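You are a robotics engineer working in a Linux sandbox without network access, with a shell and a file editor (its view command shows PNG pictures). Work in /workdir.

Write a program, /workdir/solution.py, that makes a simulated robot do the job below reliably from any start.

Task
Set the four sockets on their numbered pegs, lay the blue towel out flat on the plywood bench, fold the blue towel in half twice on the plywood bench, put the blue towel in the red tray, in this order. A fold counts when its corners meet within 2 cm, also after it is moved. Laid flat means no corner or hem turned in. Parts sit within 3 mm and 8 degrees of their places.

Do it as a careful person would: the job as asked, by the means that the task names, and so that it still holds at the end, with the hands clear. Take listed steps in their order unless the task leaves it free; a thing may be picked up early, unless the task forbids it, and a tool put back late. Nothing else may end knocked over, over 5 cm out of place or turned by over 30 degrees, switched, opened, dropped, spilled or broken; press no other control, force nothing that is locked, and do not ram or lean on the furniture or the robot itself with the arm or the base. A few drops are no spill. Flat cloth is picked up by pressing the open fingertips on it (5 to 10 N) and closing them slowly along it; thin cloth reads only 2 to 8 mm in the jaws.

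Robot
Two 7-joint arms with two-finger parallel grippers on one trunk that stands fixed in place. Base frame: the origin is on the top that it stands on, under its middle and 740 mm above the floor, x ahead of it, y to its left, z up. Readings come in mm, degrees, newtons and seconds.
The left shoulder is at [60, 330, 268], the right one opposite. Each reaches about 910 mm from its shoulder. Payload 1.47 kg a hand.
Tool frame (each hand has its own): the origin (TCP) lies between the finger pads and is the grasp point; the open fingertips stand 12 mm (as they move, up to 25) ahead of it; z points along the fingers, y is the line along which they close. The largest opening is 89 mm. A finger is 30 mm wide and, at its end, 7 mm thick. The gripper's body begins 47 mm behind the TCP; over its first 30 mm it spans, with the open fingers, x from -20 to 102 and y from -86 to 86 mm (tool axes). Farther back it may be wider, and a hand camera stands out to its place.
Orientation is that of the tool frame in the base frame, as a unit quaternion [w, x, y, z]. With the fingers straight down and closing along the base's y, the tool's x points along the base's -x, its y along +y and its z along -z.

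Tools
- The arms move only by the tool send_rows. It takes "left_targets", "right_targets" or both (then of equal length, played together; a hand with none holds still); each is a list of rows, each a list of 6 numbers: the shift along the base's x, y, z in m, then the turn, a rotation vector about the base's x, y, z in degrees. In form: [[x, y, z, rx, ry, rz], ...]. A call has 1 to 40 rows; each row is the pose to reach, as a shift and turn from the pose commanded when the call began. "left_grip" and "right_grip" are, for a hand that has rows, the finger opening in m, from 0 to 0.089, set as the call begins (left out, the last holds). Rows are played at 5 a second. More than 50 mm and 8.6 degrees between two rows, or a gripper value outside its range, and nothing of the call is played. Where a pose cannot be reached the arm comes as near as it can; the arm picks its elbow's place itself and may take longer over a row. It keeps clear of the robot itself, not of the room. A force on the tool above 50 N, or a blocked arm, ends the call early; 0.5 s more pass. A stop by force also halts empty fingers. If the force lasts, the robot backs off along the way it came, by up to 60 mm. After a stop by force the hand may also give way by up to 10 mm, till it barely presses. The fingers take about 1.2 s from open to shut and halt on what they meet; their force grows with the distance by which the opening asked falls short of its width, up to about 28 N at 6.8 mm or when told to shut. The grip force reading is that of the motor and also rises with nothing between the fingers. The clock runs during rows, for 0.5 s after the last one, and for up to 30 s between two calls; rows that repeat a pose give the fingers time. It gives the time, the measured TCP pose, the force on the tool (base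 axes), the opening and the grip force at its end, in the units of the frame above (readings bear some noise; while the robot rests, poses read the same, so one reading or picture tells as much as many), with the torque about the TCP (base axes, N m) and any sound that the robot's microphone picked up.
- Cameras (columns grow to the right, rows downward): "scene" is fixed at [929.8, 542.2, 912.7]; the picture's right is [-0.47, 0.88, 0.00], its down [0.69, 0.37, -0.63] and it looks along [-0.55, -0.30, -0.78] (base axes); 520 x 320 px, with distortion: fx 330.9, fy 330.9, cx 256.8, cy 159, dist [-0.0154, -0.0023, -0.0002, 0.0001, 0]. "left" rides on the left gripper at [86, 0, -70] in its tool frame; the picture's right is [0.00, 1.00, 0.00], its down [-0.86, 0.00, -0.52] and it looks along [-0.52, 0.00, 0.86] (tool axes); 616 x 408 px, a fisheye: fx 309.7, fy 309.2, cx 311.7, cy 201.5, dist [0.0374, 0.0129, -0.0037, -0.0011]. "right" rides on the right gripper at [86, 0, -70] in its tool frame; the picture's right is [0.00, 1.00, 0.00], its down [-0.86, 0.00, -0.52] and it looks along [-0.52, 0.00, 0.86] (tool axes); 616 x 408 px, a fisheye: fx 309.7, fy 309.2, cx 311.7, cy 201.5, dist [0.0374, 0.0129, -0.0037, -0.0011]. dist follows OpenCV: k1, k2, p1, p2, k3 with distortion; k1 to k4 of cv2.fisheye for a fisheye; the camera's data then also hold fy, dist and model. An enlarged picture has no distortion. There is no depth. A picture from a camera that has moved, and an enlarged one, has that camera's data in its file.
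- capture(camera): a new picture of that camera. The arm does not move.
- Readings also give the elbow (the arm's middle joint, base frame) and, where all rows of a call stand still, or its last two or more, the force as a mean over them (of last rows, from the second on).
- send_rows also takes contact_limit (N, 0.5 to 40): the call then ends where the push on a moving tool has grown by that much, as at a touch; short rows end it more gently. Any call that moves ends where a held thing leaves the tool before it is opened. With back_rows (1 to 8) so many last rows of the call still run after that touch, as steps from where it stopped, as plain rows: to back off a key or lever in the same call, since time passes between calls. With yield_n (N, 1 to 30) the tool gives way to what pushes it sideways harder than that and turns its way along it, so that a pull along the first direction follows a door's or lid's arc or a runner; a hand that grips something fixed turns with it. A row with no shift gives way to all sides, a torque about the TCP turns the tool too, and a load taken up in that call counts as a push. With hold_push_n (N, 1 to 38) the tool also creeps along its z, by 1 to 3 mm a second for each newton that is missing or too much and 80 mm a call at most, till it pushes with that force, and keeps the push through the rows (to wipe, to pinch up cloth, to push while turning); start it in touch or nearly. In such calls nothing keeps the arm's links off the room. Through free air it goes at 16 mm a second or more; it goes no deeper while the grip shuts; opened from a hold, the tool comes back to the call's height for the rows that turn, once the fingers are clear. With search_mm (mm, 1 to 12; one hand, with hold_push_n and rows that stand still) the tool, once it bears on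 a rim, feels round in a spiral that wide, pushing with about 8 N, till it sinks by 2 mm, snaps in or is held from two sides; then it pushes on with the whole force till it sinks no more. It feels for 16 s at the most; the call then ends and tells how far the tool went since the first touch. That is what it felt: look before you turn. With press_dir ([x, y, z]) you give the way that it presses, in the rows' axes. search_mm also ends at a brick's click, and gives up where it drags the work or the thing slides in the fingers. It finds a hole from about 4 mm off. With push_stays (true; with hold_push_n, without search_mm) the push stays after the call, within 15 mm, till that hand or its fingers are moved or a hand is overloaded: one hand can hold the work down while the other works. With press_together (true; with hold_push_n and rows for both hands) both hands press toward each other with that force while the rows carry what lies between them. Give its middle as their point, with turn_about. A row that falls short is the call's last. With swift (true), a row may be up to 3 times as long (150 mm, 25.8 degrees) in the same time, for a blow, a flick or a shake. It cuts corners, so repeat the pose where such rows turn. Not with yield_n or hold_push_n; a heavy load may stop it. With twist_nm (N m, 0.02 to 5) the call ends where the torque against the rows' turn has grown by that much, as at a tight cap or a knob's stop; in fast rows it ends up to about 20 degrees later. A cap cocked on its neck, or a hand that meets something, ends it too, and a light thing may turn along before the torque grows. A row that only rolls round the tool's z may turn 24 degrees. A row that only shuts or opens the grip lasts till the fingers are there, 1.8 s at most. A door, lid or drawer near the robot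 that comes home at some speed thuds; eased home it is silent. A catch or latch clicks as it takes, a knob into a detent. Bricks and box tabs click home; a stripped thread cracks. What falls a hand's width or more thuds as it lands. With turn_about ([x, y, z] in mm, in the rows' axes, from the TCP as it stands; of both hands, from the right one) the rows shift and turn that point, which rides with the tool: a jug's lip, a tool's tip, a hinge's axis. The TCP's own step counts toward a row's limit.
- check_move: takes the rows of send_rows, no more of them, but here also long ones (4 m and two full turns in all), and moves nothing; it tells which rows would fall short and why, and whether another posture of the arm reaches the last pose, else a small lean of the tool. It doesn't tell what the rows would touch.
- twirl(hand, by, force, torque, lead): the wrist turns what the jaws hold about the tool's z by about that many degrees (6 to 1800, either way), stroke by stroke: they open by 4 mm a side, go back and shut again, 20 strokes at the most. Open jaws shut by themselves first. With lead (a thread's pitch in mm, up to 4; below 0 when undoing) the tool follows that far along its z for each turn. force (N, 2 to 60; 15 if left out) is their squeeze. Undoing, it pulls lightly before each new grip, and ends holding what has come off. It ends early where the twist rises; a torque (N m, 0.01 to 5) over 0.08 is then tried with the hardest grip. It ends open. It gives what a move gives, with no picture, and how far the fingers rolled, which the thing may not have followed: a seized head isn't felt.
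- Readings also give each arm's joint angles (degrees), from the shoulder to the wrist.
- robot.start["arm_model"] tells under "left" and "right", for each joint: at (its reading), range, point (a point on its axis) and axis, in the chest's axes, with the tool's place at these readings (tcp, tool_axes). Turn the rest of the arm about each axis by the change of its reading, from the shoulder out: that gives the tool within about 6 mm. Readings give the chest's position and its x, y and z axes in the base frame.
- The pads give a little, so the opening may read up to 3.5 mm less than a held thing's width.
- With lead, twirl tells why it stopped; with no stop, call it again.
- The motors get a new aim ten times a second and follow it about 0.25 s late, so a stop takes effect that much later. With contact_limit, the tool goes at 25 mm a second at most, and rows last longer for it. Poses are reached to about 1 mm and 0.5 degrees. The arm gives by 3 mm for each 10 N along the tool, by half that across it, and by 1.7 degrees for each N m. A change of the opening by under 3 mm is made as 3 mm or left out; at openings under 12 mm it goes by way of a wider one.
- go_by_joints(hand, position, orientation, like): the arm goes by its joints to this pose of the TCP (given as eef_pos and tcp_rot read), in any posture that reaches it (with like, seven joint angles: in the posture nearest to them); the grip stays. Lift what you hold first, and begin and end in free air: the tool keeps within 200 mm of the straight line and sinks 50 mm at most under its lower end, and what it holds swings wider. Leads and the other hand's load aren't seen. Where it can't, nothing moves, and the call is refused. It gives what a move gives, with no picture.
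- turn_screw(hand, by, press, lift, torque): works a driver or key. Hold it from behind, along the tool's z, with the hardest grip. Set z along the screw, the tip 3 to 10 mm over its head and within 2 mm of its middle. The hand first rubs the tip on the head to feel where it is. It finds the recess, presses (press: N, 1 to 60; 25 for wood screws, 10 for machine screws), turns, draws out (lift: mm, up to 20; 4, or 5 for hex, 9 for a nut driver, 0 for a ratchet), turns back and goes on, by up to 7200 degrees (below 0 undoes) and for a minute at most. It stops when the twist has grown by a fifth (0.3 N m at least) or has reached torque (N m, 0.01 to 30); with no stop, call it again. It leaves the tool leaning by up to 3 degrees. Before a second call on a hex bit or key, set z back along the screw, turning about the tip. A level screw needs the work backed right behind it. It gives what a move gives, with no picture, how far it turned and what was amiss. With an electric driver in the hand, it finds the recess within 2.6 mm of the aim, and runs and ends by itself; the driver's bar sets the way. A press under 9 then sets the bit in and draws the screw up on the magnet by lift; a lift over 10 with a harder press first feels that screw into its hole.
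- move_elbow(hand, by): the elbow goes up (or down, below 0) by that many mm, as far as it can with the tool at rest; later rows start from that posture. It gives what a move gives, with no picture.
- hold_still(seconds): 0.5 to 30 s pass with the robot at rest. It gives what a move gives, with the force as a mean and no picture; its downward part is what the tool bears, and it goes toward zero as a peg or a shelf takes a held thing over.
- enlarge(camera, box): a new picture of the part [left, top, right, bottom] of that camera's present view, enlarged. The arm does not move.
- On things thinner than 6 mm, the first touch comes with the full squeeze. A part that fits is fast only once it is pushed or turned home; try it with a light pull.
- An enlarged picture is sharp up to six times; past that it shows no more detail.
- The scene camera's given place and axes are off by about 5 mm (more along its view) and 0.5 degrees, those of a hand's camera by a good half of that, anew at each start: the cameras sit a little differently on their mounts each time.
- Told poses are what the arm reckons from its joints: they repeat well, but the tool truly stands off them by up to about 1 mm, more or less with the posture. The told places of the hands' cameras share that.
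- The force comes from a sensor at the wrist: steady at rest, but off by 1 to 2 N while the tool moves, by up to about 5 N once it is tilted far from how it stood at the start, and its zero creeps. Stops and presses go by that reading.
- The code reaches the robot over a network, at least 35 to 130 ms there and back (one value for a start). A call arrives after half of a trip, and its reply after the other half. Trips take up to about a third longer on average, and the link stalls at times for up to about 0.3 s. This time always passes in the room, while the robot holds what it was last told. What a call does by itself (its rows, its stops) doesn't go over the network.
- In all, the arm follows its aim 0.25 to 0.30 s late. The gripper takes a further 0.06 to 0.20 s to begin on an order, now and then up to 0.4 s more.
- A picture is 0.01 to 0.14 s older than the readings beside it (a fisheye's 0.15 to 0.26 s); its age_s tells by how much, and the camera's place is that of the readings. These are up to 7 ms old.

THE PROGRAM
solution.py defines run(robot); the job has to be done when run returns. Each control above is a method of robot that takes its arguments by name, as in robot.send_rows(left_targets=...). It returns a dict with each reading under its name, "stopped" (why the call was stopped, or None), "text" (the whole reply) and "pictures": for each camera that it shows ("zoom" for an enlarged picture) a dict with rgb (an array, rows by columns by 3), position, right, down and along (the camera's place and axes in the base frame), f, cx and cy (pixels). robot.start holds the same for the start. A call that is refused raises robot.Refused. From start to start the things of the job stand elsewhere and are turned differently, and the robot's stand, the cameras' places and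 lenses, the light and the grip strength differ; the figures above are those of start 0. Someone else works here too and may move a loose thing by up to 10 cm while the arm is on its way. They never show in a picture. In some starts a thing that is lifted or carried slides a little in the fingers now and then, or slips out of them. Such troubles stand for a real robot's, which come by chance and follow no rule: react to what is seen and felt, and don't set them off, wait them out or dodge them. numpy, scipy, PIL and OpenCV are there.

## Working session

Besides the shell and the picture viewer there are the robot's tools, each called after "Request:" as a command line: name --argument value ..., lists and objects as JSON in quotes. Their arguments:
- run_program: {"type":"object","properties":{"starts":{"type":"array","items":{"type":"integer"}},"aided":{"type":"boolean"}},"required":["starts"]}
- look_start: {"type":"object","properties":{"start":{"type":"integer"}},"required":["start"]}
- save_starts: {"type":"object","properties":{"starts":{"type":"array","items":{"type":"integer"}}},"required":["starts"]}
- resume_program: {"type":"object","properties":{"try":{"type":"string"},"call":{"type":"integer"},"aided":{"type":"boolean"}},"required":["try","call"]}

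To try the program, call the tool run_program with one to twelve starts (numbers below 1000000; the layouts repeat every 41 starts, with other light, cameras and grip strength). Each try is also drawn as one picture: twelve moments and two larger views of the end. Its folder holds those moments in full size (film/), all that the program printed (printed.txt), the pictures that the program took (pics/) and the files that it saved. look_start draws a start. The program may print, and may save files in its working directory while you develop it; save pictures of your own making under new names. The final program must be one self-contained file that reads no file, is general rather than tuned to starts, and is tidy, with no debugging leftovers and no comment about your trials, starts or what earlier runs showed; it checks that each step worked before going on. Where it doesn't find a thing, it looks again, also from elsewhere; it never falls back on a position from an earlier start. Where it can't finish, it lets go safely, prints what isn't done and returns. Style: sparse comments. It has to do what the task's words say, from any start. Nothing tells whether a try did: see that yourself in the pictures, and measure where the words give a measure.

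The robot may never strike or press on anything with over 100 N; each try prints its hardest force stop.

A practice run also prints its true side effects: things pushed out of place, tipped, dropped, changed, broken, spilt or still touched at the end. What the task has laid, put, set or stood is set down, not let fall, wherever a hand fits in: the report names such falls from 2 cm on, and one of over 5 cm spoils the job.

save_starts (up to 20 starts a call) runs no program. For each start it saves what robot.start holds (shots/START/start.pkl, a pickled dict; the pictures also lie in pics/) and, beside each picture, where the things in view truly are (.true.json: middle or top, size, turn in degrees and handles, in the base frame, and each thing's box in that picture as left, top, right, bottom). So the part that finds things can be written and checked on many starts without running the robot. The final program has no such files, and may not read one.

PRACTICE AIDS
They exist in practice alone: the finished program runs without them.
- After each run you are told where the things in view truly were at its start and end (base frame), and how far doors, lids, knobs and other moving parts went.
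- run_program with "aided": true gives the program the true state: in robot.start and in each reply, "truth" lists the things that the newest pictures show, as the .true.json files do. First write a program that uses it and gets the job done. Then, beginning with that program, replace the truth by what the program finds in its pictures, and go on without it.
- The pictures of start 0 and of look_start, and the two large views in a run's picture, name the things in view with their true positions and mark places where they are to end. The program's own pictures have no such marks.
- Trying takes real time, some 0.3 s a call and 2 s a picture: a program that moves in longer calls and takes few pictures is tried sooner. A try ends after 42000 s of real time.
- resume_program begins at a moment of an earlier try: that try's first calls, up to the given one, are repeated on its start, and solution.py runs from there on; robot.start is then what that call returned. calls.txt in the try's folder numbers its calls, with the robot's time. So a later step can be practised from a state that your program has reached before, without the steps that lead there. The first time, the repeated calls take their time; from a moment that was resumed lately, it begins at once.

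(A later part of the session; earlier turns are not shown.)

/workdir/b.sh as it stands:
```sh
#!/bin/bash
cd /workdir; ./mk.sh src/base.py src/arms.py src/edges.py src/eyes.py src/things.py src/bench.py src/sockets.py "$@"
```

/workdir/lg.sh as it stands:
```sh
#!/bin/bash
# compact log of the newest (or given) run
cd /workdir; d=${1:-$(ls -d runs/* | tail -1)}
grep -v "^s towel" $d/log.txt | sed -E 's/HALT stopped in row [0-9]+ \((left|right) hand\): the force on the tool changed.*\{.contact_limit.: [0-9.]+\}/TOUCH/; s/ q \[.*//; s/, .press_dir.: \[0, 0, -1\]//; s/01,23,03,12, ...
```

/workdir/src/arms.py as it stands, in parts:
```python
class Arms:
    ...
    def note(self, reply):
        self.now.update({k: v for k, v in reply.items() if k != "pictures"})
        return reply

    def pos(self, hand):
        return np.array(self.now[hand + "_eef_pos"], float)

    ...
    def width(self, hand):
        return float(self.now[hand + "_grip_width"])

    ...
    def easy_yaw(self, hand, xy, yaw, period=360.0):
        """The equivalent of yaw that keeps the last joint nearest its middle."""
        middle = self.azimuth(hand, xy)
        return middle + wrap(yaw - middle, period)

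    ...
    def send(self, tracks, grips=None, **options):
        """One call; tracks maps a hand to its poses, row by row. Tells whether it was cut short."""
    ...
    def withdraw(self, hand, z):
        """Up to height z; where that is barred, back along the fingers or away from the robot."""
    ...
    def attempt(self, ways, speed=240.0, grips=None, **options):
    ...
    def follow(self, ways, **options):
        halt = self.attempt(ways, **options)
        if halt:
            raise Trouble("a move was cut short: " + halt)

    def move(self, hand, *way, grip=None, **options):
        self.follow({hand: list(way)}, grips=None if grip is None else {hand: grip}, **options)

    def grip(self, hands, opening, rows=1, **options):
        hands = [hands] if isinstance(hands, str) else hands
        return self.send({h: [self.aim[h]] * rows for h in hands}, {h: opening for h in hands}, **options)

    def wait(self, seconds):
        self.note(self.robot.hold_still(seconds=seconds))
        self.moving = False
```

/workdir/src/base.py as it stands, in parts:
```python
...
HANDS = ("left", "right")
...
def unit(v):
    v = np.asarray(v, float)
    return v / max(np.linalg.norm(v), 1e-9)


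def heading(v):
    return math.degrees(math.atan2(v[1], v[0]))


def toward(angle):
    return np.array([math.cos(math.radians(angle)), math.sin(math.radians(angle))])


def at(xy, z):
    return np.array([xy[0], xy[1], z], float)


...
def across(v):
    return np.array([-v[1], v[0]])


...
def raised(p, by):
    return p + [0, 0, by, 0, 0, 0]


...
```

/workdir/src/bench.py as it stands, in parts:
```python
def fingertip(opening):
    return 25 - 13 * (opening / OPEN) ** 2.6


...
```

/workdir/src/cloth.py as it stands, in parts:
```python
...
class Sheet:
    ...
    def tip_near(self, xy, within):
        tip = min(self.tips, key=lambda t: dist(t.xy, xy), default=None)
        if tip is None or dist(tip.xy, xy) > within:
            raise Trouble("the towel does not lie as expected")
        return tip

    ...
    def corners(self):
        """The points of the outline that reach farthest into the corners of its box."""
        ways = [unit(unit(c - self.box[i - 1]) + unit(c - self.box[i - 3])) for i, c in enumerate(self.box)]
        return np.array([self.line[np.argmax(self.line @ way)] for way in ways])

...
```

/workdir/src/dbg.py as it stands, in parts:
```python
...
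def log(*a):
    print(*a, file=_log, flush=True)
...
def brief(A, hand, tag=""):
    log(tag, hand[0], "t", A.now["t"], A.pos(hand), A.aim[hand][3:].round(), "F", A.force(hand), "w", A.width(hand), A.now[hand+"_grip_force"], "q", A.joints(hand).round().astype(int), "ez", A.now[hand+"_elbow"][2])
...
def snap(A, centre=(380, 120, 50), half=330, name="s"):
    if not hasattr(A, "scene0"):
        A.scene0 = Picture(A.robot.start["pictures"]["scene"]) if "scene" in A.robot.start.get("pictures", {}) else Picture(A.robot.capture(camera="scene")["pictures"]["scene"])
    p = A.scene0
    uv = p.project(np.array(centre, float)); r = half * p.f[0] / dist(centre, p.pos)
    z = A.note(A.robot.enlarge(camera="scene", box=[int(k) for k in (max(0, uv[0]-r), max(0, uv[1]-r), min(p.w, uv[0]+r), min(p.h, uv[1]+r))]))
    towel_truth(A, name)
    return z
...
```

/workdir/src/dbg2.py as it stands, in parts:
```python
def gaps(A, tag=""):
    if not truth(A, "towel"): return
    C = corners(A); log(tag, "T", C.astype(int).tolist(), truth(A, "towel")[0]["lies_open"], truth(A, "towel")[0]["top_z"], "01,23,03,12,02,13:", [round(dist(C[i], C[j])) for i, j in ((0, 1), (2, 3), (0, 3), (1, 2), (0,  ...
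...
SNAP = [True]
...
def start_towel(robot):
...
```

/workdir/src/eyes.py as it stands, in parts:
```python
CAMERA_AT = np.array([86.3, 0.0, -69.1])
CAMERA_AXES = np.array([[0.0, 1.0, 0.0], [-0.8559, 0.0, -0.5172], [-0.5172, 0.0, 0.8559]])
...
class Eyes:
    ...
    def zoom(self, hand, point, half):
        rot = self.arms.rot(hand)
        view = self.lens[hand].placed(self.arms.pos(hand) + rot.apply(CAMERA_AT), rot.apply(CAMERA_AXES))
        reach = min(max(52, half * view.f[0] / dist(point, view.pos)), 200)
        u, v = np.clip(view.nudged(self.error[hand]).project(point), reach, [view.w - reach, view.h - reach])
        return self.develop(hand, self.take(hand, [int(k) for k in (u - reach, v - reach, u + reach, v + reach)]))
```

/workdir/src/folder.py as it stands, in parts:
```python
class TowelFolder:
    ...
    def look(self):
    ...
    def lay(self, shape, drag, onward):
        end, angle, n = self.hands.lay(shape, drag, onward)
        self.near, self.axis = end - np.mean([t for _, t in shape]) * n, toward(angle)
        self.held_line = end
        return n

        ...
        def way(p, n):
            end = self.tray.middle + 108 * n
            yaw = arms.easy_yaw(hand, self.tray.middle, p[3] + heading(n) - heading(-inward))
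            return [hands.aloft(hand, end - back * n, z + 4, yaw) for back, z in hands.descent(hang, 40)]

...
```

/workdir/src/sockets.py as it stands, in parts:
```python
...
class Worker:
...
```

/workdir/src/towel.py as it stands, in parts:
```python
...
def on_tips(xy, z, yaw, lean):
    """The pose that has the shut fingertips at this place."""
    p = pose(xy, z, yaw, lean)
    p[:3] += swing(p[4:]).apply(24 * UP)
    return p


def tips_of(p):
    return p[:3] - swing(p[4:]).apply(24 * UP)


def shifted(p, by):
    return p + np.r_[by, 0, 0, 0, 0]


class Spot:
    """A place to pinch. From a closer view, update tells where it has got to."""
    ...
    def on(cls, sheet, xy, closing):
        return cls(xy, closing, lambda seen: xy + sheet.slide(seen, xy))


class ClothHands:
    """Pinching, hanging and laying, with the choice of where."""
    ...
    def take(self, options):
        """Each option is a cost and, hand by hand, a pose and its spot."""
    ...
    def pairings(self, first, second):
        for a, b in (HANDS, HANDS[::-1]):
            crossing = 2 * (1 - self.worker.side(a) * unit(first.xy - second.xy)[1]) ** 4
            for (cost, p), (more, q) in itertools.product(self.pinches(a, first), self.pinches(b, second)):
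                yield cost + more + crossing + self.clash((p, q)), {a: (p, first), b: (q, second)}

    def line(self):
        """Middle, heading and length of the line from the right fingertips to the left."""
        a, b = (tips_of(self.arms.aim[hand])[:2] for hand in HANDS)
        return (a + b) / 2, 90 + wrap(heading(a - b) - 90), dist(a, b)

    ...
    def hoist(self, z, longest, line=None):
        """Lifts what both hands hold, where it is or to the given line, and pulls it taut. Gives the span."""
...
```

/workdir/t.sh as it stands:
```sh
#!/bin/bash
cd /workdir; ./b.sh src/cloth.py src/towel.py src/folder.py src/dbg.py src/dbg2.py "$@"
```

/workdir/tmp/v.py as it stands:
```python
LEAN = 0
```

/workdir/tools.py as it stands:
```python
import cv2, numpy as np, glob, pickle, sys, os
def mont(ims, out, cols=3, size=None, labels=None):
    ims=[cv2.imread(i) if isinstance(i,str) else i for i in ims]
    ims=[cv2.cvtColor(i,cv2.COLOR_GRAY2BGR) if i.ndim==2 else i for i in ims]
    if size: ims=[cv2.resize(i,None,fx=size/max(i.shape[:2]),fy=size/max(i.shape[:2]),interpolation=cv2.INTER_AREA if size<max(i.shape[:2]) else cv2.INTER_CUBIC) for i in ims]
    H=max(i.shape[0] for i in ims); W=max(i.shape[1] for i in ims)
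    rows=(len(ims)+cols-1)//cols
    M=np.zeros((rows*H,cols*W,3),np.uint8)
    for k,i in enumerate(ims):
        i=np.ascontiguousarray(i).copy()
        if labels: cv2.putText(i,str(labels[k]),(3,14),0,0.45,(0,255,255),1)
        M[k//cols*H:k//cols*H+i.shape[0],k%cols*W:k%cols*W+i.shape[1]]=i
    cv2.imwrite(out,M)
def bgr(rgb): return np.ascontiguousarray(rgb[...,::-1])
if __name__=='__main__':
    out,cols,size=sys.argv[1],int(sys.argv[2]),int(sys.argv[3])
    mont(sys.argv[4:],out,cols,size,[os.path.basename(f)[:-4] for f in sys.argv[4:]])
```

View /workdir/tmp/m.png

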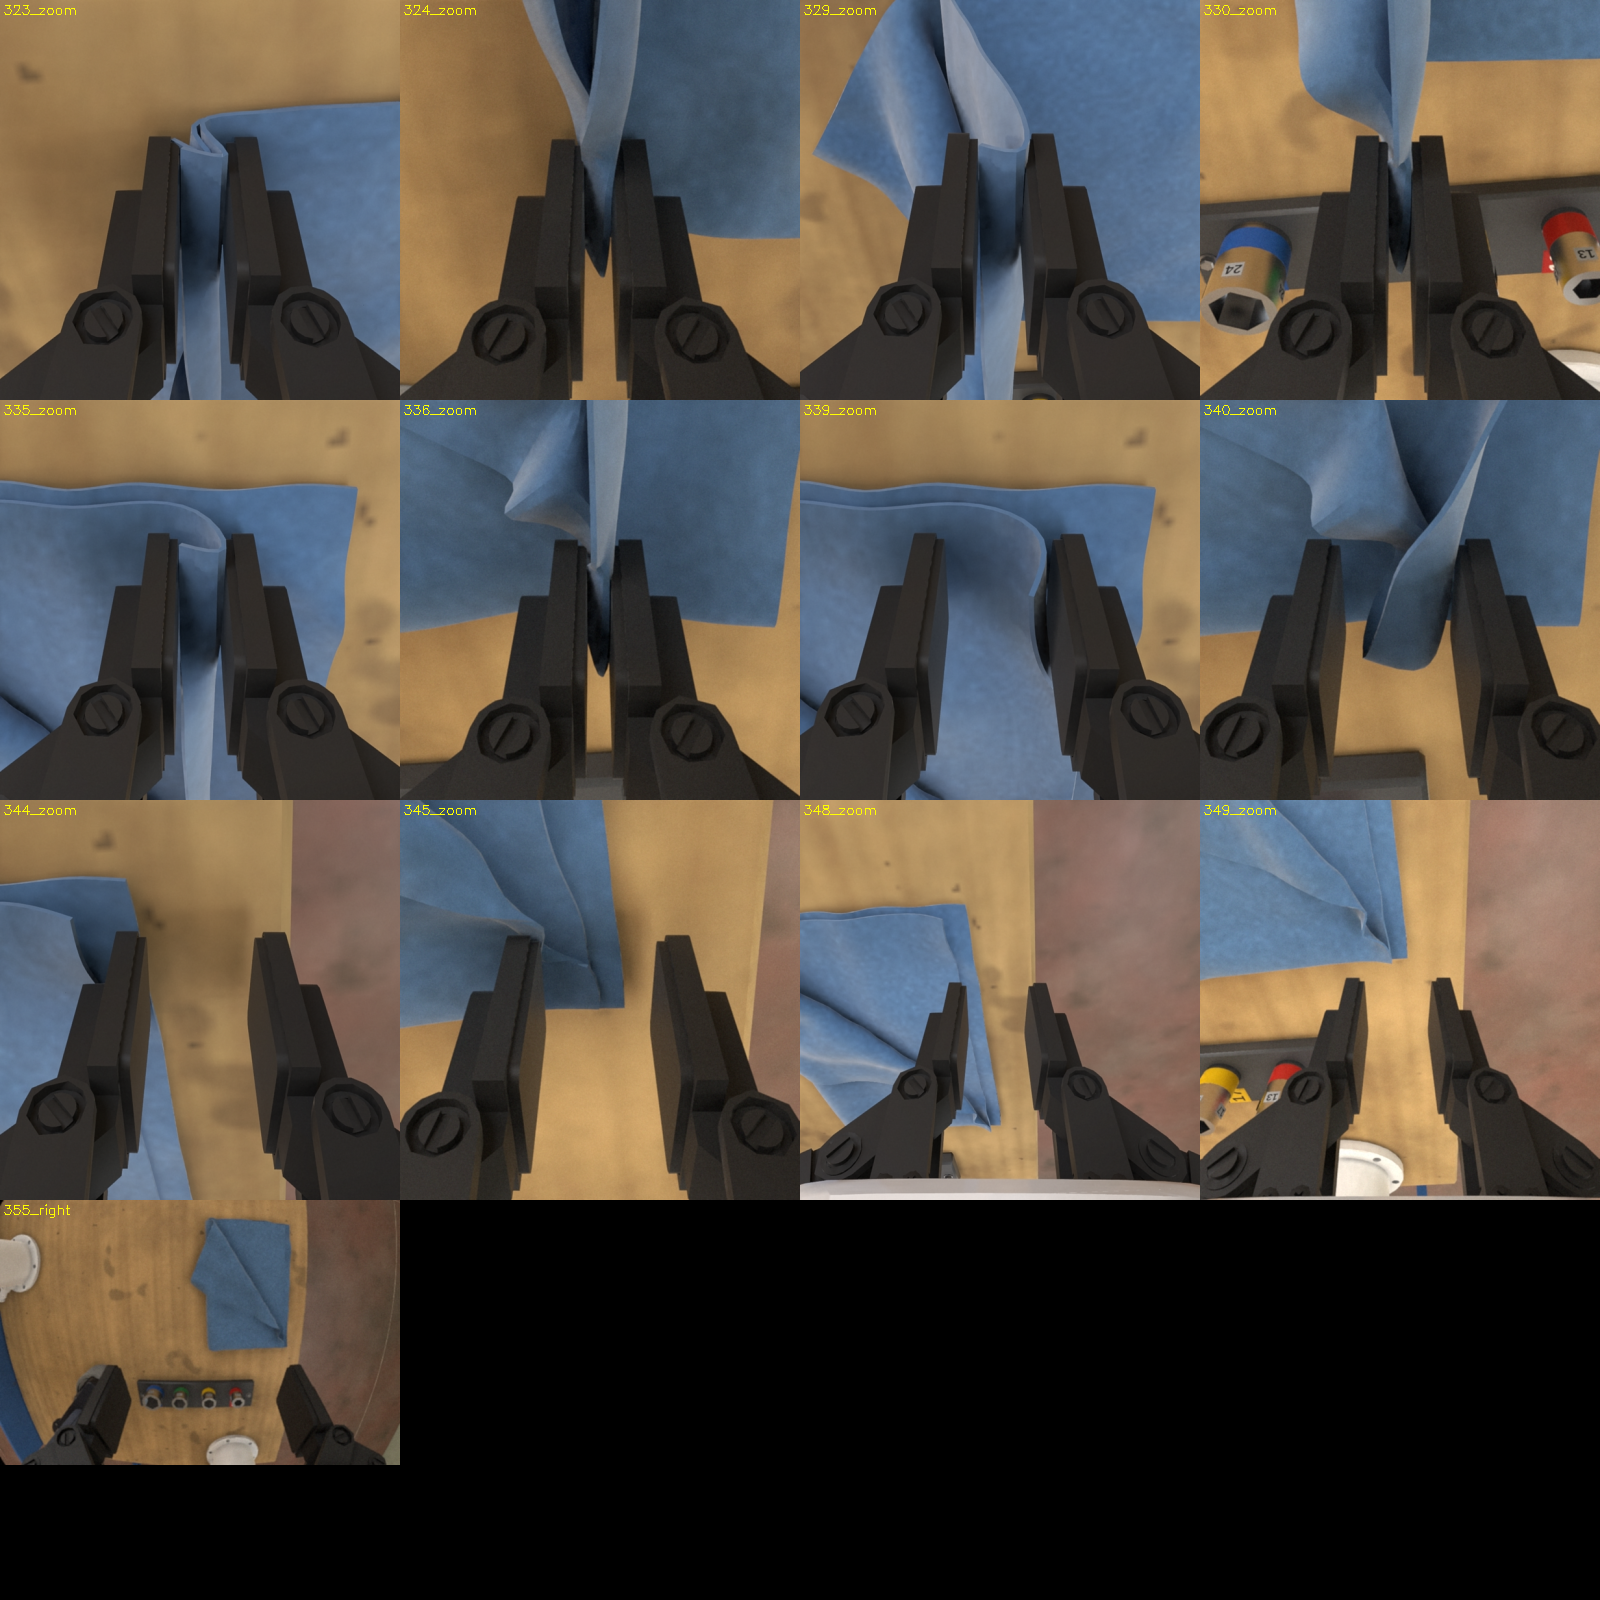

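```bash
cd /workdir && grep -n "335.0" runs/051_start0/calls.txt; cat > exp/e33.py <<'E'
def close(F, hand, half=45):
    A = F.arms; return F.eyes.zoom(hand, tips_of(A.aim[hand]), half)
def run(robot):
    F = start_towel(robot); A = F.arms; H = F.hands; SNAP[0] = False
    s = F.look(); C = corners(A)[:, :2]
    tips = [s.tip_near(C[k], 30) for k in (2, 3)]
    H.take(H.pairings(*[Spot.on(s, t.xy + d * t.inward, heading(t.inward) + 90) for t, d in zip(tips, (22, 30))]))
    for h in HANDS: close(F, h)
    body = np.sign(across(toward(H.line()[1])) @ (s.middle - tips[0].xy))
    H.hoist(310, 440); snap(A, at(H.line()[0], 200), 280)
    for h in HANDS: close(F, h)
    rel = H.release
    def release():
        for h in HANDS: close(F, h)
        A.grip(HANDS, 30)
        for h in HANDS: close(F, h)
        H.holding = set(); A.follow({h: [raised(A.aim[h], 40)] for h in HANDS})
        for h in HANDS: close(F, h, 70)
    H.release = release
    F.lay([(225, -16), (225, 278), (-225, 278), (-225, -16)], 70, lambda place, side: 999 * (side == body))
    F.look()
E
./t.sh exp/e33.py
```

```text
204:204 335.0 s hold_still
```

Request:
resume_program --try "051_start0" --call 204 --aided true

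```text
start 0: the program crashed; ended at 392 s after 36 calls; force stops 0; side effects: shop towel is still touched; picture: runs/054_start0/film.png
truly, at the start (base frame, mm): thirteen millimetre socket middle [221.0, 5.0, 19.0], turned 171.0 degrees; seventeen millimetre socket middle [188.0, -43.0, 19.0], turned -121.0 degrees; nineteen millimetre socket middle [294.0, -32.0, 19.0], turned 137.0 degrees; twenty-four millimetre socket middle [128.0, 136.0, 19.0], turned -59.0 degrees; blue towel middle [443.0, 139.0, 16.0], its own corners [[408.0, 83.0, 1.0], [549.0, 162.0, 1.0], [514.0, 208.0, 23.0], [303.0, 75.0, 1.0]], 28% lying open; plywood bench top [318.0, 247.0, 0.0], turned 45.0 degrees; red tray top [542.0, 450.0, 4.0], turned 56.0 degrees; red tray middle [542.0, 450.0, 15.0], turned 56.0 degrees
truly, at the end (base frame, mm): thirteen millimetre socket middle [188.0, -191.0, 31.0], turned 135.0 degrees; seventeen millimetre socket middle [152.0, -154.0, 31.0], turned -135.0 degrees; nineteen millimetre socket middle [114.0, -117.0, 31.0], turned 136.0 degrees; twenty-four millimetre socket middle [78.0, -81.0, 31.0], turned 47.0 degrees; blue towel middle [370.0, 52.0, 2.0], its own corners [[301.0, -204.0, 1.0], [630.0, 110.0, 2.0], [430.0, 307.0, 11.0], [113.0, 6.0, 12.0]], 92% lying open; plywood bench top [318.0, 247.0, 0.0], turned 45.0 degrees; red tray top [542.0, 450.0, 4.0], turned 56.0 degrees; red tray middle [542.0, 450.0, 15.0], turned 56.0 degrees
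Traceback (most recent call last):
  File "solution.py", line 2077, in run
    H.take(H.pairings(*[Spot.on(s, t.xy + d * t.inward, heading(t.inward) + 90) for t, d in zip(tips, (22, 30))]))
    ~~~~~~^^^^^^^^^^^^^^^^^^^^^^^^^^^^^^^^^^^^^^^^^^^^^^^^^^^^^^^^^^^^^^^^^^^^^^^^^^^^^^^^^^^^^^^^^^^^^^^^^^^^^^^^
  File "solution.py", line 1991, in g
    r = f(*a, **k)
  File "solution.py", line 1571, in take
    (self.scoop if spot.layers > 2 else self.pinch)(hand, p, spot)
    ~~~~~~~~~~~~~~~~~~~~~~~~~~~~~~~~~~~~~~~~~~~~~~~^^^^^^^^^^^^^^^
  File "solution.py", line 1536, in pinch
    raise Trouble("the pinch is empty")
<run_path>.Trouble: the pinch is empty
```

```bash
cd /workdir && TAIL=14 ./lg.sh; d=$(ls -d runs/* | tail -1); python3 tools.py tmp/m.png 6 266 $(ls $d/pics/*zoom.png) $(ls $d/pics/*.png | tail -1)
```

```text
 {'left': 89.0, 'right': 89.0} r t 344.1 [ 480.4 -220.3 359.8] [ 0. 12. 3.] F [-0.3 -0.1 -0.9] w 88.8 0.2
 {'left': 89.0, 'right': 89.0} l t 348.0 [329.4 260.5 399.7] [90. 12. -3.] F [ 0.3 0. -0.5] w 88.8 0.0
 {'left': 89.0, 'right': 89.0} r t 348.0 [ 329.5 -259.4 399.7] [-90. 12. 3.] F [-0.3 0.1 -1.1] w 88.8 0.1
TRAY Tray([542. 452.] 146 True) [([542.0, 450.0, 4.0], 56.0)]
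 {'left': 89.0} l t 356.4 [306.3 50.5 399.7] [ 0. 16. 0.] F [ 0.5 0. -0.5] w 88.8 0.1
 {'left': 89.0} l t 359.6 [421. 123.3 400.2] [-45. 11. -11.] F [ 0.6 0. -0.3] w 88.8 0.0
[360.6 #8] LOOK Sheet(area 96.3 box 451x292 hid 0 ([ 325. -202.] a89 f3) ([625. 110.] a96 f5) ([429. 301.] a90 f3) ([117. -10.] a93 f5)) misfit [11, 82, 130]
 T [[322, -211, 1], [629, 110, 2], [427, 308, 1], [113, -13, 7]] 0.97 12.0 [444, 449, 288, 283, 530, 530]
 {'left': 36} l t 364.1 [429.4 279.7 149.7] [-91. 0. 0.] F [ 0.6 -0.1 -0.2] w 35.6 0.0
 {'right': 36} r t 368.9 [146.3 -10.2 149.5] [-1. 0. 0.] F [-0.8 0.1 -1.2] w 35.6 0.1
 TOUCH l t 374.5 [427.3 280.6 26. ] [-90. 0. 0.] F [0.6 0. 1.1] w 35.6 0.1
 {'left': 0} {'hold_push_n': 7} l t 380.3 [428.7 279.6 26. ] [-90. 0. -0.] F [-0.3 0.4 8.8] w 2.7 2.7
 TOUCH r t 385.8 [146. -1.9 26.8] [-1. 0. -0.] F [-0.1 0.1 0.9] w 35.6 0.1
 {'right': 0} {'hold_push_n': 7} r t 391.6 [146.5 -0.4 26.2] [-1. 0. 0.] F [1. 0.2 4.9] w 0.0 14.3ls: cannot access 'runs/054_start0/pics/*zoom.png': No such file or directory
```

View /workdir/tmp/m.png

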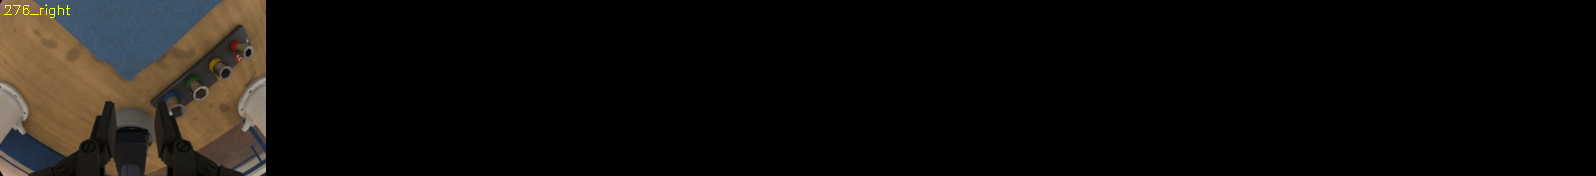

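```bash
cd /workdir && tail -1 runs/054_start0/calls.txt; cat >> src/dbg2.py <<'E'
def raw(A, hand, half=45, point=None):
    rot = A.rot(hand); q = rot.inv().apply((tips_of(A.aim[hand]) if point is None else point) - A.pos(hand)) - CAMERA_AT
    c = CAMERA_AXES @ q; r = math.hypot(*c[:2]); uv = c[:2] / r * math.atan2(r, c[2]) * 312 + [310, 202]; k = max(52, half * 310 / np.linalg.norm(q))
    uv = np.clip(uv, k, [616 - k, 408 - k])
    if A.moving: A.wait(0.5)
    A.note(A.robot.enlarge(camera=hand, box=[int(v) for v in (uv[0] - k, uv[1] - k, uv[0] + k, uv[1] + k)]))
def quick(robot):
    W = Worker(robot); H = ClothHands(W); return W.arms, H
E
cat > exp/e34.py <<'E'
def run(robot):
    A, H = quick(robot)
    for h in HANDS: raw(A, h)
    for z in (15, 60):
        A.follow({h: [raised(A.aim[h], z)] for h in HANDS})
        for h in HANDS: raw(A, h); brief(A, h)
        gaps(A)
E
./t.sh exp/e34.py
```

```text
240 391.6 s send_rows
```

Request:
resume_program --try "054_start0" --call 240 --aided true

```text
start 0: the program ran to its end; ended at 397 s after 10 calls; force stops 0; side effects: shop towel is still touched; picture: runs/055_start0/film.png
truly, at the start (base frame, mm): thirteen millimetre socket middle [221.0, 5.0, 19.0], turned 171.0 degrees; seventeen millimetre socket middle [188.0, -43.0, 19.0], turned -121.0 degrees; nineteen millimetre socket middle [294.0, -32.0, 19.0], turned 137.0 degrees; twenty-four millimetre socket middle [128.0, 136.0, 19.0], turned -59.0 degrees; blue towel middle [443.0, 139.0, 16.0], its own corners [[408.0, 83.0, 1.0], [549.0, 162.0, 1.0], [514.0, 208.0, 23.0], [303.0, 75.0, 1.0]], 28% lying open; plywood bench top [318.0, 247.0, 0.0], turned 45.0 degrees; red tray top [542.0, 450.0, 4.0], turned 56.0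 degrees; red tray middle [542.0, 450.0, 15.0], turned 56.0 degrees
truly, at the end (base frame, mm): thirteen millimetre socket middle [188.0, -191.0, 31.0], turned 135.0 degrees; seventeen millimetre socket middle [152.0, -154.0, 31.0], turned -135.0 degrees; nineteen millimetre socket middle [114.0, -117.0, 31.0], turned 136.0 degrees; twenty-four millimetre socket middle [78.0, -81.0, 31.0], turned 47.0 degrees; blue towel middle [370.0, 59.0, 10.0], its own corners [[306.0, -201.0, 1.0], [617.0, 127.0, 2.0], [430.0, 307.0, 86.0], [111.0, 17.0, 8.0]], 91% lying open; plywood bench top [318.0, 247.0, 0.0], turned 45.0 degrees; red tray top [542.0, 450.0, 4.0], turned 56.0 degrees; red tray middle [542.0, 450.0, 15.0], turned 56.0 degrees
```

```bash
cd /workdir && cat > z.sh <<'E'
#!/bin/bash
# z.sh cols size : zooms of the newest run
cd /workdir; d=${3:-$(ls -d runs/* | tail -1)}; ./lg.sh $d; python3 tools.py tmp/m.png $1 $2 $(ls $d/pics/*zoom.png) ${LAST:+$(ls $d/pics/*.png | tail -1)}
E
chmod +x z.sh; ./z.sh 6 266
```

```text
 l t 394.4 [429.1 279.8 40.8] [-90. 0. -0.] F [ 0.8 -0.2 -0.2] w 2.7 3.8
 r t 394.4 [144.7 -2.2 38.6] [-1. 0. 0.] F [-0.9 0.1 -0.9] w 0.0 14.5
 T [[305, -205, 1], [630, 110, 2], [430, 307, 26], [107, 3, 8]] 0.95 26.0 [453, 444, 287, 282, 528, 534]
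 l t 396.5 [429. 279.8 101.2] [-90. 0. -0.] F [ 0.7 -0.3 -0.4] w 2.7 3.4
 r t 396.5 [144.9 -2. 98.7] [-1. 0. 0.] F [-0.8 -0.1 -1.1] w 0.0 14.3
 T [[306, -201, 1], [617, 127, 2], [430, 307, 86], [111, 17, 8]] 0.91 86.0 [452, 438, 293, 273, 530, 518]
```

View /workdir/tmp/m.png

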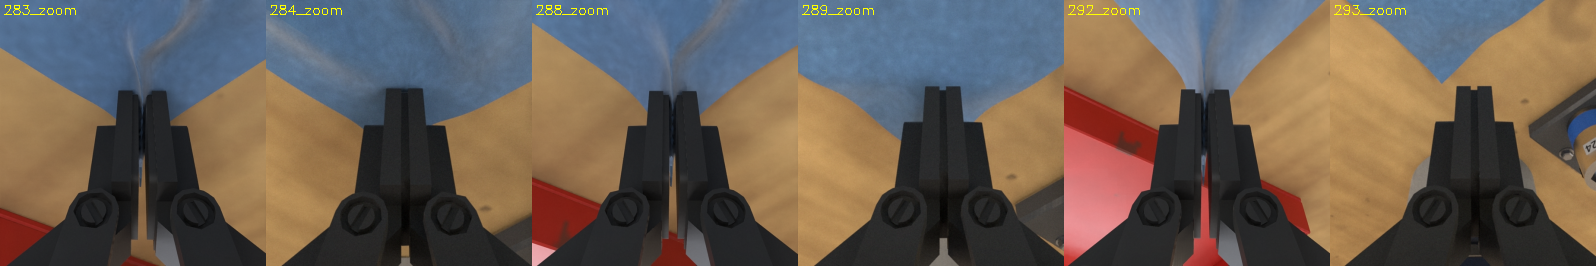

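```bash
cd /workdir && cat > exp/e35.py <<'E'
def scoop2(A, jobs):
    """jobs: hand -> (edge point, inward, outward camera direction, bite)"""
    P, O = {}, {}
    for h, (xy, n, cam, bite) in jobs.items():
        O[h] = bite + 7; yaw = A.easy_yaw(h, xy, heading(cam))
        P[h] = on_tips(xy + (bite - O[h] / 2) * n, 0, yaw, LEAN * n)
        A.move(h, *A.way(h, raised(P[h], 16), 90), grip=O[h])
        A.attempt({h: [raised(P[h], -5)]}, contact_limit=4)
        P[h] = raised(A.aim[h], -2)
    A.follow({h: [P[h]] for h in jobs})
    steps = 5
    for k in range(1, steps + 1):
        o = {h: 0 if k == steps else O[h] + (12 - O[h]) * k / (steps - 1) for h in jobs}
        A.send({h: [raised(shifted(P[h], (O[h] - max(o[h], 6)) / 2 * jobs[h][1]), fingertip(o[h]) - fingertip(O[h]))] for h in jobs}, o)
    ws = {h: [A.width(h)] for h in jobs}
    for h in jobs: raw(A, h)
    for k in range(3):
        jam = [h for h in jobs if A.width(h) > 5.8]
        if not jam: break
        A.grip(jam, 20); A.grip(jam, 0)
        for h in jam: ws[h].append(A.width(h))
    base = {h: A.aim[h].copy() for h in jobs}
    A.follow({h: [raised(shifted(base[h], 25 * jobs[h][1]), 45)] for h in jobs}, speed=100)
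    for h in jobs: raw(A, h, 60); log("RES", h, jobs[h][3], ws[h], A.width(h))
    gaps(A, "RES")
    A.follow({h: [raised(base[h], 3)] for h in jobs}, speed=100)
    A.grip(list(jobs), 26)
    A.follow({h: [raised(shifted(base[h], -(jobs[h][3] + 16) * jobs[h][1]), 1.5), raised(shifted(base[h], -(jobs[h][3] + 16) * jobs[h][1]), 70)] for h in jobs}, speed=70)
def run(robot):
    A, H = quick(robot)
    for h in HANDS: A.withdraw(h, 120)
    raw(A, "right", 300, at((300, 0), 0)); C = corners(A)[:, :2]
    K = {"left": C[2:].mean(0), "right": C[:2].mean(0)}
    n = unit(K["right"] - K["left"]); N = {"left": n, "right": -n}; e = across(n); e *= -np.sign(e[0])   # e: toward the crease
    for s, b in TRIALS:
        scoop2(A, {h: (K[h] + s * e, N[h], -e, b[i]) for i, h in enumerate(HANDS)})
E
echo "LEAN = 3; TRIALS = [(17, (26, 48)), (85, (30, 42)), (150, (22, 56))]" > tmp/v.py; ./t.sh tmp/v.py exp/e35.py
```

```text
(no output)
```

Request:
resume_program --try "051_start0" --call 235 --aided true

```text
start 0: the program crashed; ended at 392 s after 1 calls; force stops 0; side effects: none; picture: runs/056_start0/film.png
truly, at the start (base frame, mm): thirteen millimetre socket middle [221.0, 5.0, 19.0], turned 171.0 degrees; seventeen millimetre socket middle [188.0, -43.0, 19.0], turned -121.0 degrees; nineteen millimetre socket middle [294.0, -32.0, 19.0], turned 137.0 degrees; twenty-four millimetre socket middle [128.0, 136.0, 19.0], turned -59.0 degrees; blue towel middle [443.0, 139.0, 16.0], its own corners [[408.0, 83.0, 1.0], [549.0, 162.0, 1.0], [514.0, 208.0, 23.0], [303.0, 75.0, 1.0]], 28% lying open; plywood bench top [318.0, 247.0, 0.0], turned 45.0 degrees; red tray top [542.0, 450.0, 4.0], turned 56.0 degrees; red tray middle [542.0, 450.0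, 15.0], turned 56.0 degrees
truly, at the end (base frame, mm): thirteen millimetre socket middle [188.0, -191.0, 31.0], turned 135.0 degrees; seventeen millimetre socket middle [152.0, -154.0, 31.0], turned -135.0 degrees; nineteen millimetre socket middle [114.0, -117.0, 31.0], turned 136.0 degrees; twenty-four millimetre socket middle [78.0, -81.0, 31.0], turned 47.0 degrees; blue towel middle [297.0, 4.0, 2.0], its own corners [[472.0, -38.0, 1.0], [474.0, -36.0, 3.0], [290.0, 187.0, 4.0], [282.0, 185.0, 1.0]], 50% lying open; plywood bench top [318.0, 247.0, 0.0], turned 45.0 degrees; red tray top [542.0, 450.0, 4.0], turned 56.0 degrees
Traceback (most recent call last):
  File "solution.py", line 2113, in run
    raw(A, "right", 300, at((300, 0), 0)); C = corners(A)[:, :2]
    ~~~^^^^^^^^^^^^^^^^^^^^^^^^^^^^^^^^^^
  File "solution.py", line 2074, in raw
    A.note(A.robot.enlarge(camera=hand, box=[int(v) for v in (uv[0] - k, uv[1] - k, uv[0] + k, uv[1] + k)]))
           ~~~~~~~~~~~~~~~^^^^^^^^^^^^^^^^^^^^^^^^^^^^^^^^^^^^^^^^^^^^^^^^^^^^^^^^^^^^^^^^^^^^^^^^^^^^^^^^^
Refused: -35 is not a number from 0 to 408
```

```bash
cd /workdir && G="RES|Trace|cut" ./z.sh 4 330
```

```text
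ls: cannot access 'runs/056_start0/pics/*zoom.png': No such file or directory
Traceback (most recent call last):
  File "/workdir/tools.py", line 17, in <module>
    mont(sys.argv[4:],out,cols,size,[os.path.basename(f)[:-4] for f in sys.argv[4:]])
    ~~~~^^^^^^^^^^^^^^^^^^^^^^^^^^^^^^^^^^^^^^^^^^^^^^^^^^^^^^^^^^^^^^^^^^^^^^^^^^^^^
  File "/workdir/tools.py", line 6, in mont
    H=max(i.shape[0] for i in ims); W=max(i.shape[1] for i in ims)
ValueError: max() iterable argument is empty
```

View /workdir/tmp/m.png

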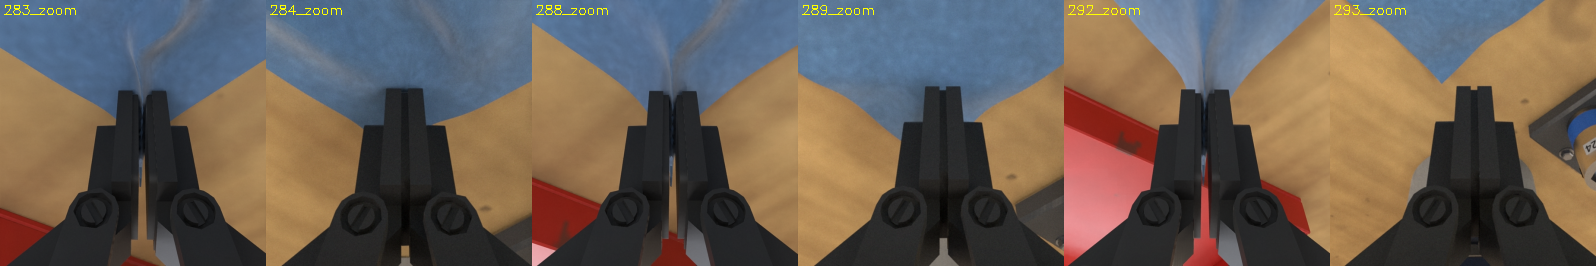

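```bash
cd /workdir && sed -i 's|k = max(52, half \* 310 / np.linalg.norm(q))|k = min(200, max(52, half * 310 / np.linalg.norm(q)))|' src/dbg2.py && sed -i 's|raw(A, "right", 300, at((300, 0), 0)); C|A.note(robot.capture(camera="scene")); C|' exp/e35.py && ./t.sh tmp/v.py exp/e35.py
```

```text
(no output)
```

Request:
resume_program --try "051_start0" --call 235 --aided true

```text
start 0: the program ran to its end; ended at 487 s after 75 calls; force stops 0; side effects: none; picture: runs/057_start0/film.png
truly, at the start (base frame, mm): thirteen millimetre socket middle [221.0, 5.0, 19.0], turned 171.0 degrees; seventeen millimetre socket middle [188.0, -43.0, 19.0], turned -121.0 degrees; nineteen millimetre socket middle [294.0, -32.0, 19.0], turned 137.0 degrees; twenty-four millimetre socket middle [128.0, 136.0, 19.0], turned -59.0 degrees; blue towel middle [443.0, 139.0, 16.0], its own corners [[408.0, 83.0, 1.0], [549.0, 162.0, 1.0], [514.0, 208.0, 23.0], [303.0, 75.0, 1.0]], 28% lying open; plywood bench top [318.0, 247.0, 0.0], turned 45.0 degrees; red tray top [542.0, 450.0, 4.0], turned 56.0 degrees; red tray middle [542.0, 450.0, 15.0], turned 56.0 degrees
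truly, at the end (base frame, mm): thirteen millimetre socket middle [188.0, -191.0, 31.0], turned 135.0 degrees; seventeen millimetre socket middle [152.0, -154.0, 31.0], turned -135.0 degrees; nineteen millimetre socket middle [114.0, -117.0, 31.0], turned 136.0 degrees; twenty-four millimetre socket middle [78.0, -81.0, 31.0], turned 47.0 degrees; blue towel middle [324.0, -26.0, 3.0], its own corners [[491.0, -43.0, 1.0], [492.0, -46.0, 6.0], [277.0, 159.0, 1.0], [307.0, 126.0, 1.0]], 47% lying open; plywood bench top [318.0, 247.0, 0.0], turned 45.0 degrees; red tray top [542.0, 450.0, 4.0], turned 56.0 degrees
```

```bash
cd /workdir && G="RES|Trace|cut" ./z.sh 4 330
```

```text
RES left 26 [4.3] 2.4
RES right 48 [6.5, 3.2] 3.2
RES T [[426, 14, 43], [427, 14, 48], [321, 154, 57], [285, 149, 29]] 0.4 70.0 [5, 46, 196, 176, 176, 197]
RES left 30 [6.8, 5.9, 5.9, 5.9] 5.9
RES right 42 [4.3] 4.3
RES T [[452, -14, 27], [452, -27, 33], [285, 169, 41], [287, 151, 28]] 0.38 67.0 [14, 22, 233, 258, 248, 243]
RES left 22 [2.4] 2.4
RES right 56 [10.0, 10.0, 10.5, 10.5] 10.0
RES T [[450, 4, 1], [451, -30, 1], [262, 192, 5], [276, 182, 1]] 0.45 60.0 [34, 18, 249, 292, 266, 275]
```

View /workdir/tmp/m.png

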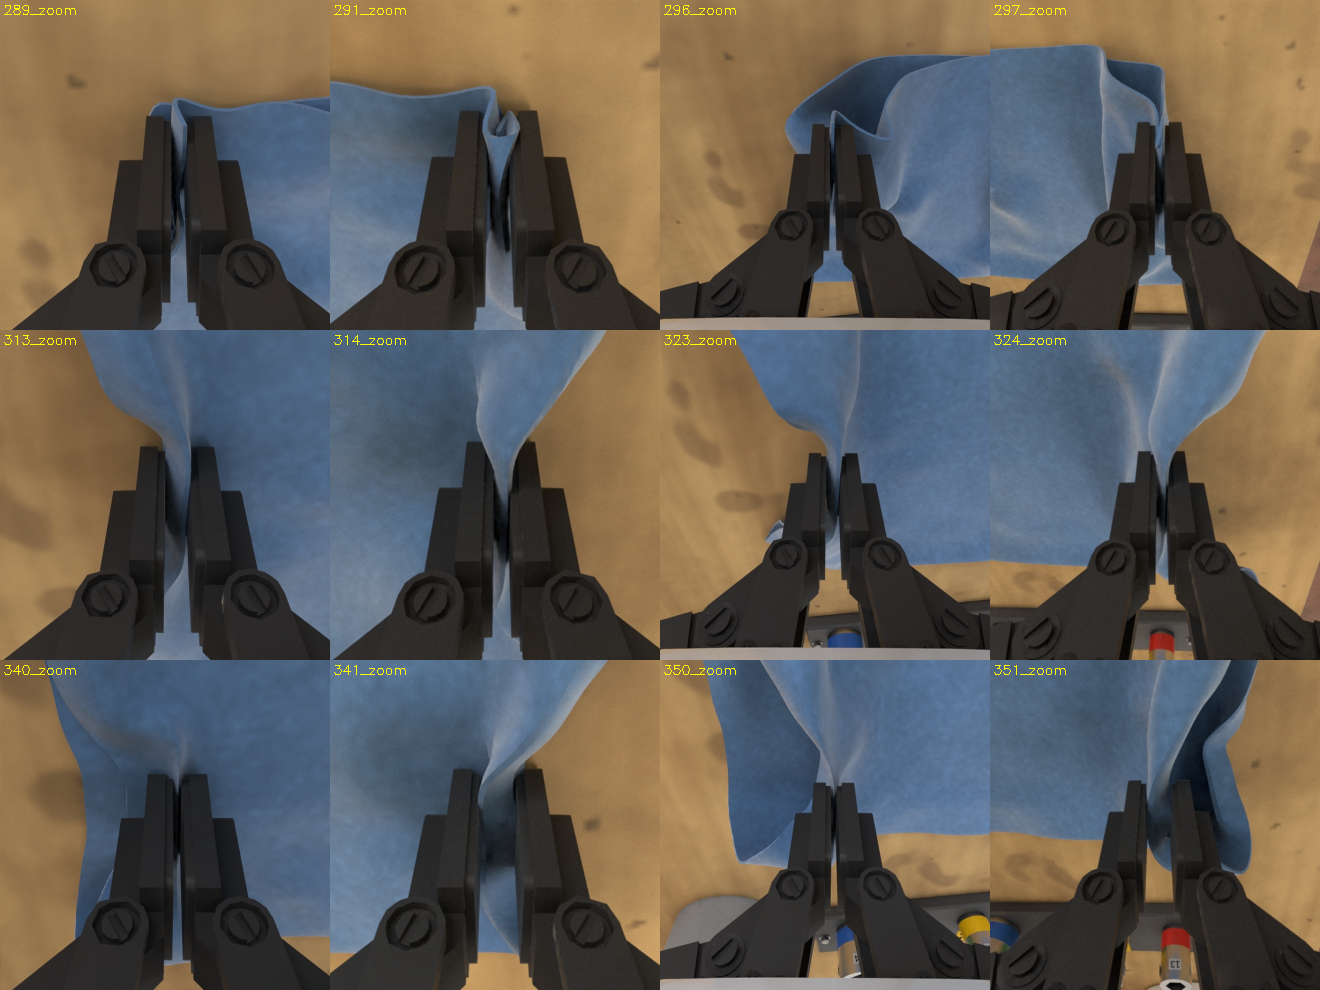

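```bash
cd /workdir && ls && ls src exp && wc -l src/*.py && cat t.sh
```

```text
__pycache__
b.sh
exp
last.sh
lg.sh
lib.py
log.txt
looks.py
mk.sh
pics
runs
shots
show.sh
solution.py
src
start0
sum.py
t.sh
t_col.py
t_fing.py
t_fk.py
t_geo.py
t_lay.py
t_rail.py
t_sock.py
t_x.py
tmp
tools.py
z.sh
exp:
e10.py
e11.py
e12.py
e13.py
e14.py
e15.py
e16.py
e17.py
e18.py
e2.py
e20.py
e21.py
e22.py
e23.py
e24.py
e25.py
e26.py
e27.py
e3.py
e30.py
e31.py
e32.py
e33.py
e34.py
e35.py
e4.py
e5.py
e6.py
e7.py
e8.py
e9.py
full.py
prim.py

src:
arms.py
base.py
bench.py
cloth.py
dbg.py
dbg2.py
edges.py
eyes.py
folder.py
sockets.py
things.py
towel.py
   213 src/arms.py
   160 src/base.py
   107 src/bench.py
   146 src/cloth.py
    87 src/dbg.py
    50 src/dbg2.py
    38 src/edges.py
    84 src/eyes.py
   203 src/folder.py
   382 src/sockets.py
   261 src/things.py
   323 src/towel.py
  2054 total
#!/bin/bash
cd /workdir; ./b.sh src/cloth.py src/towel.py src/folder.py src/dbg.py src/dbg2.py "$@"
```

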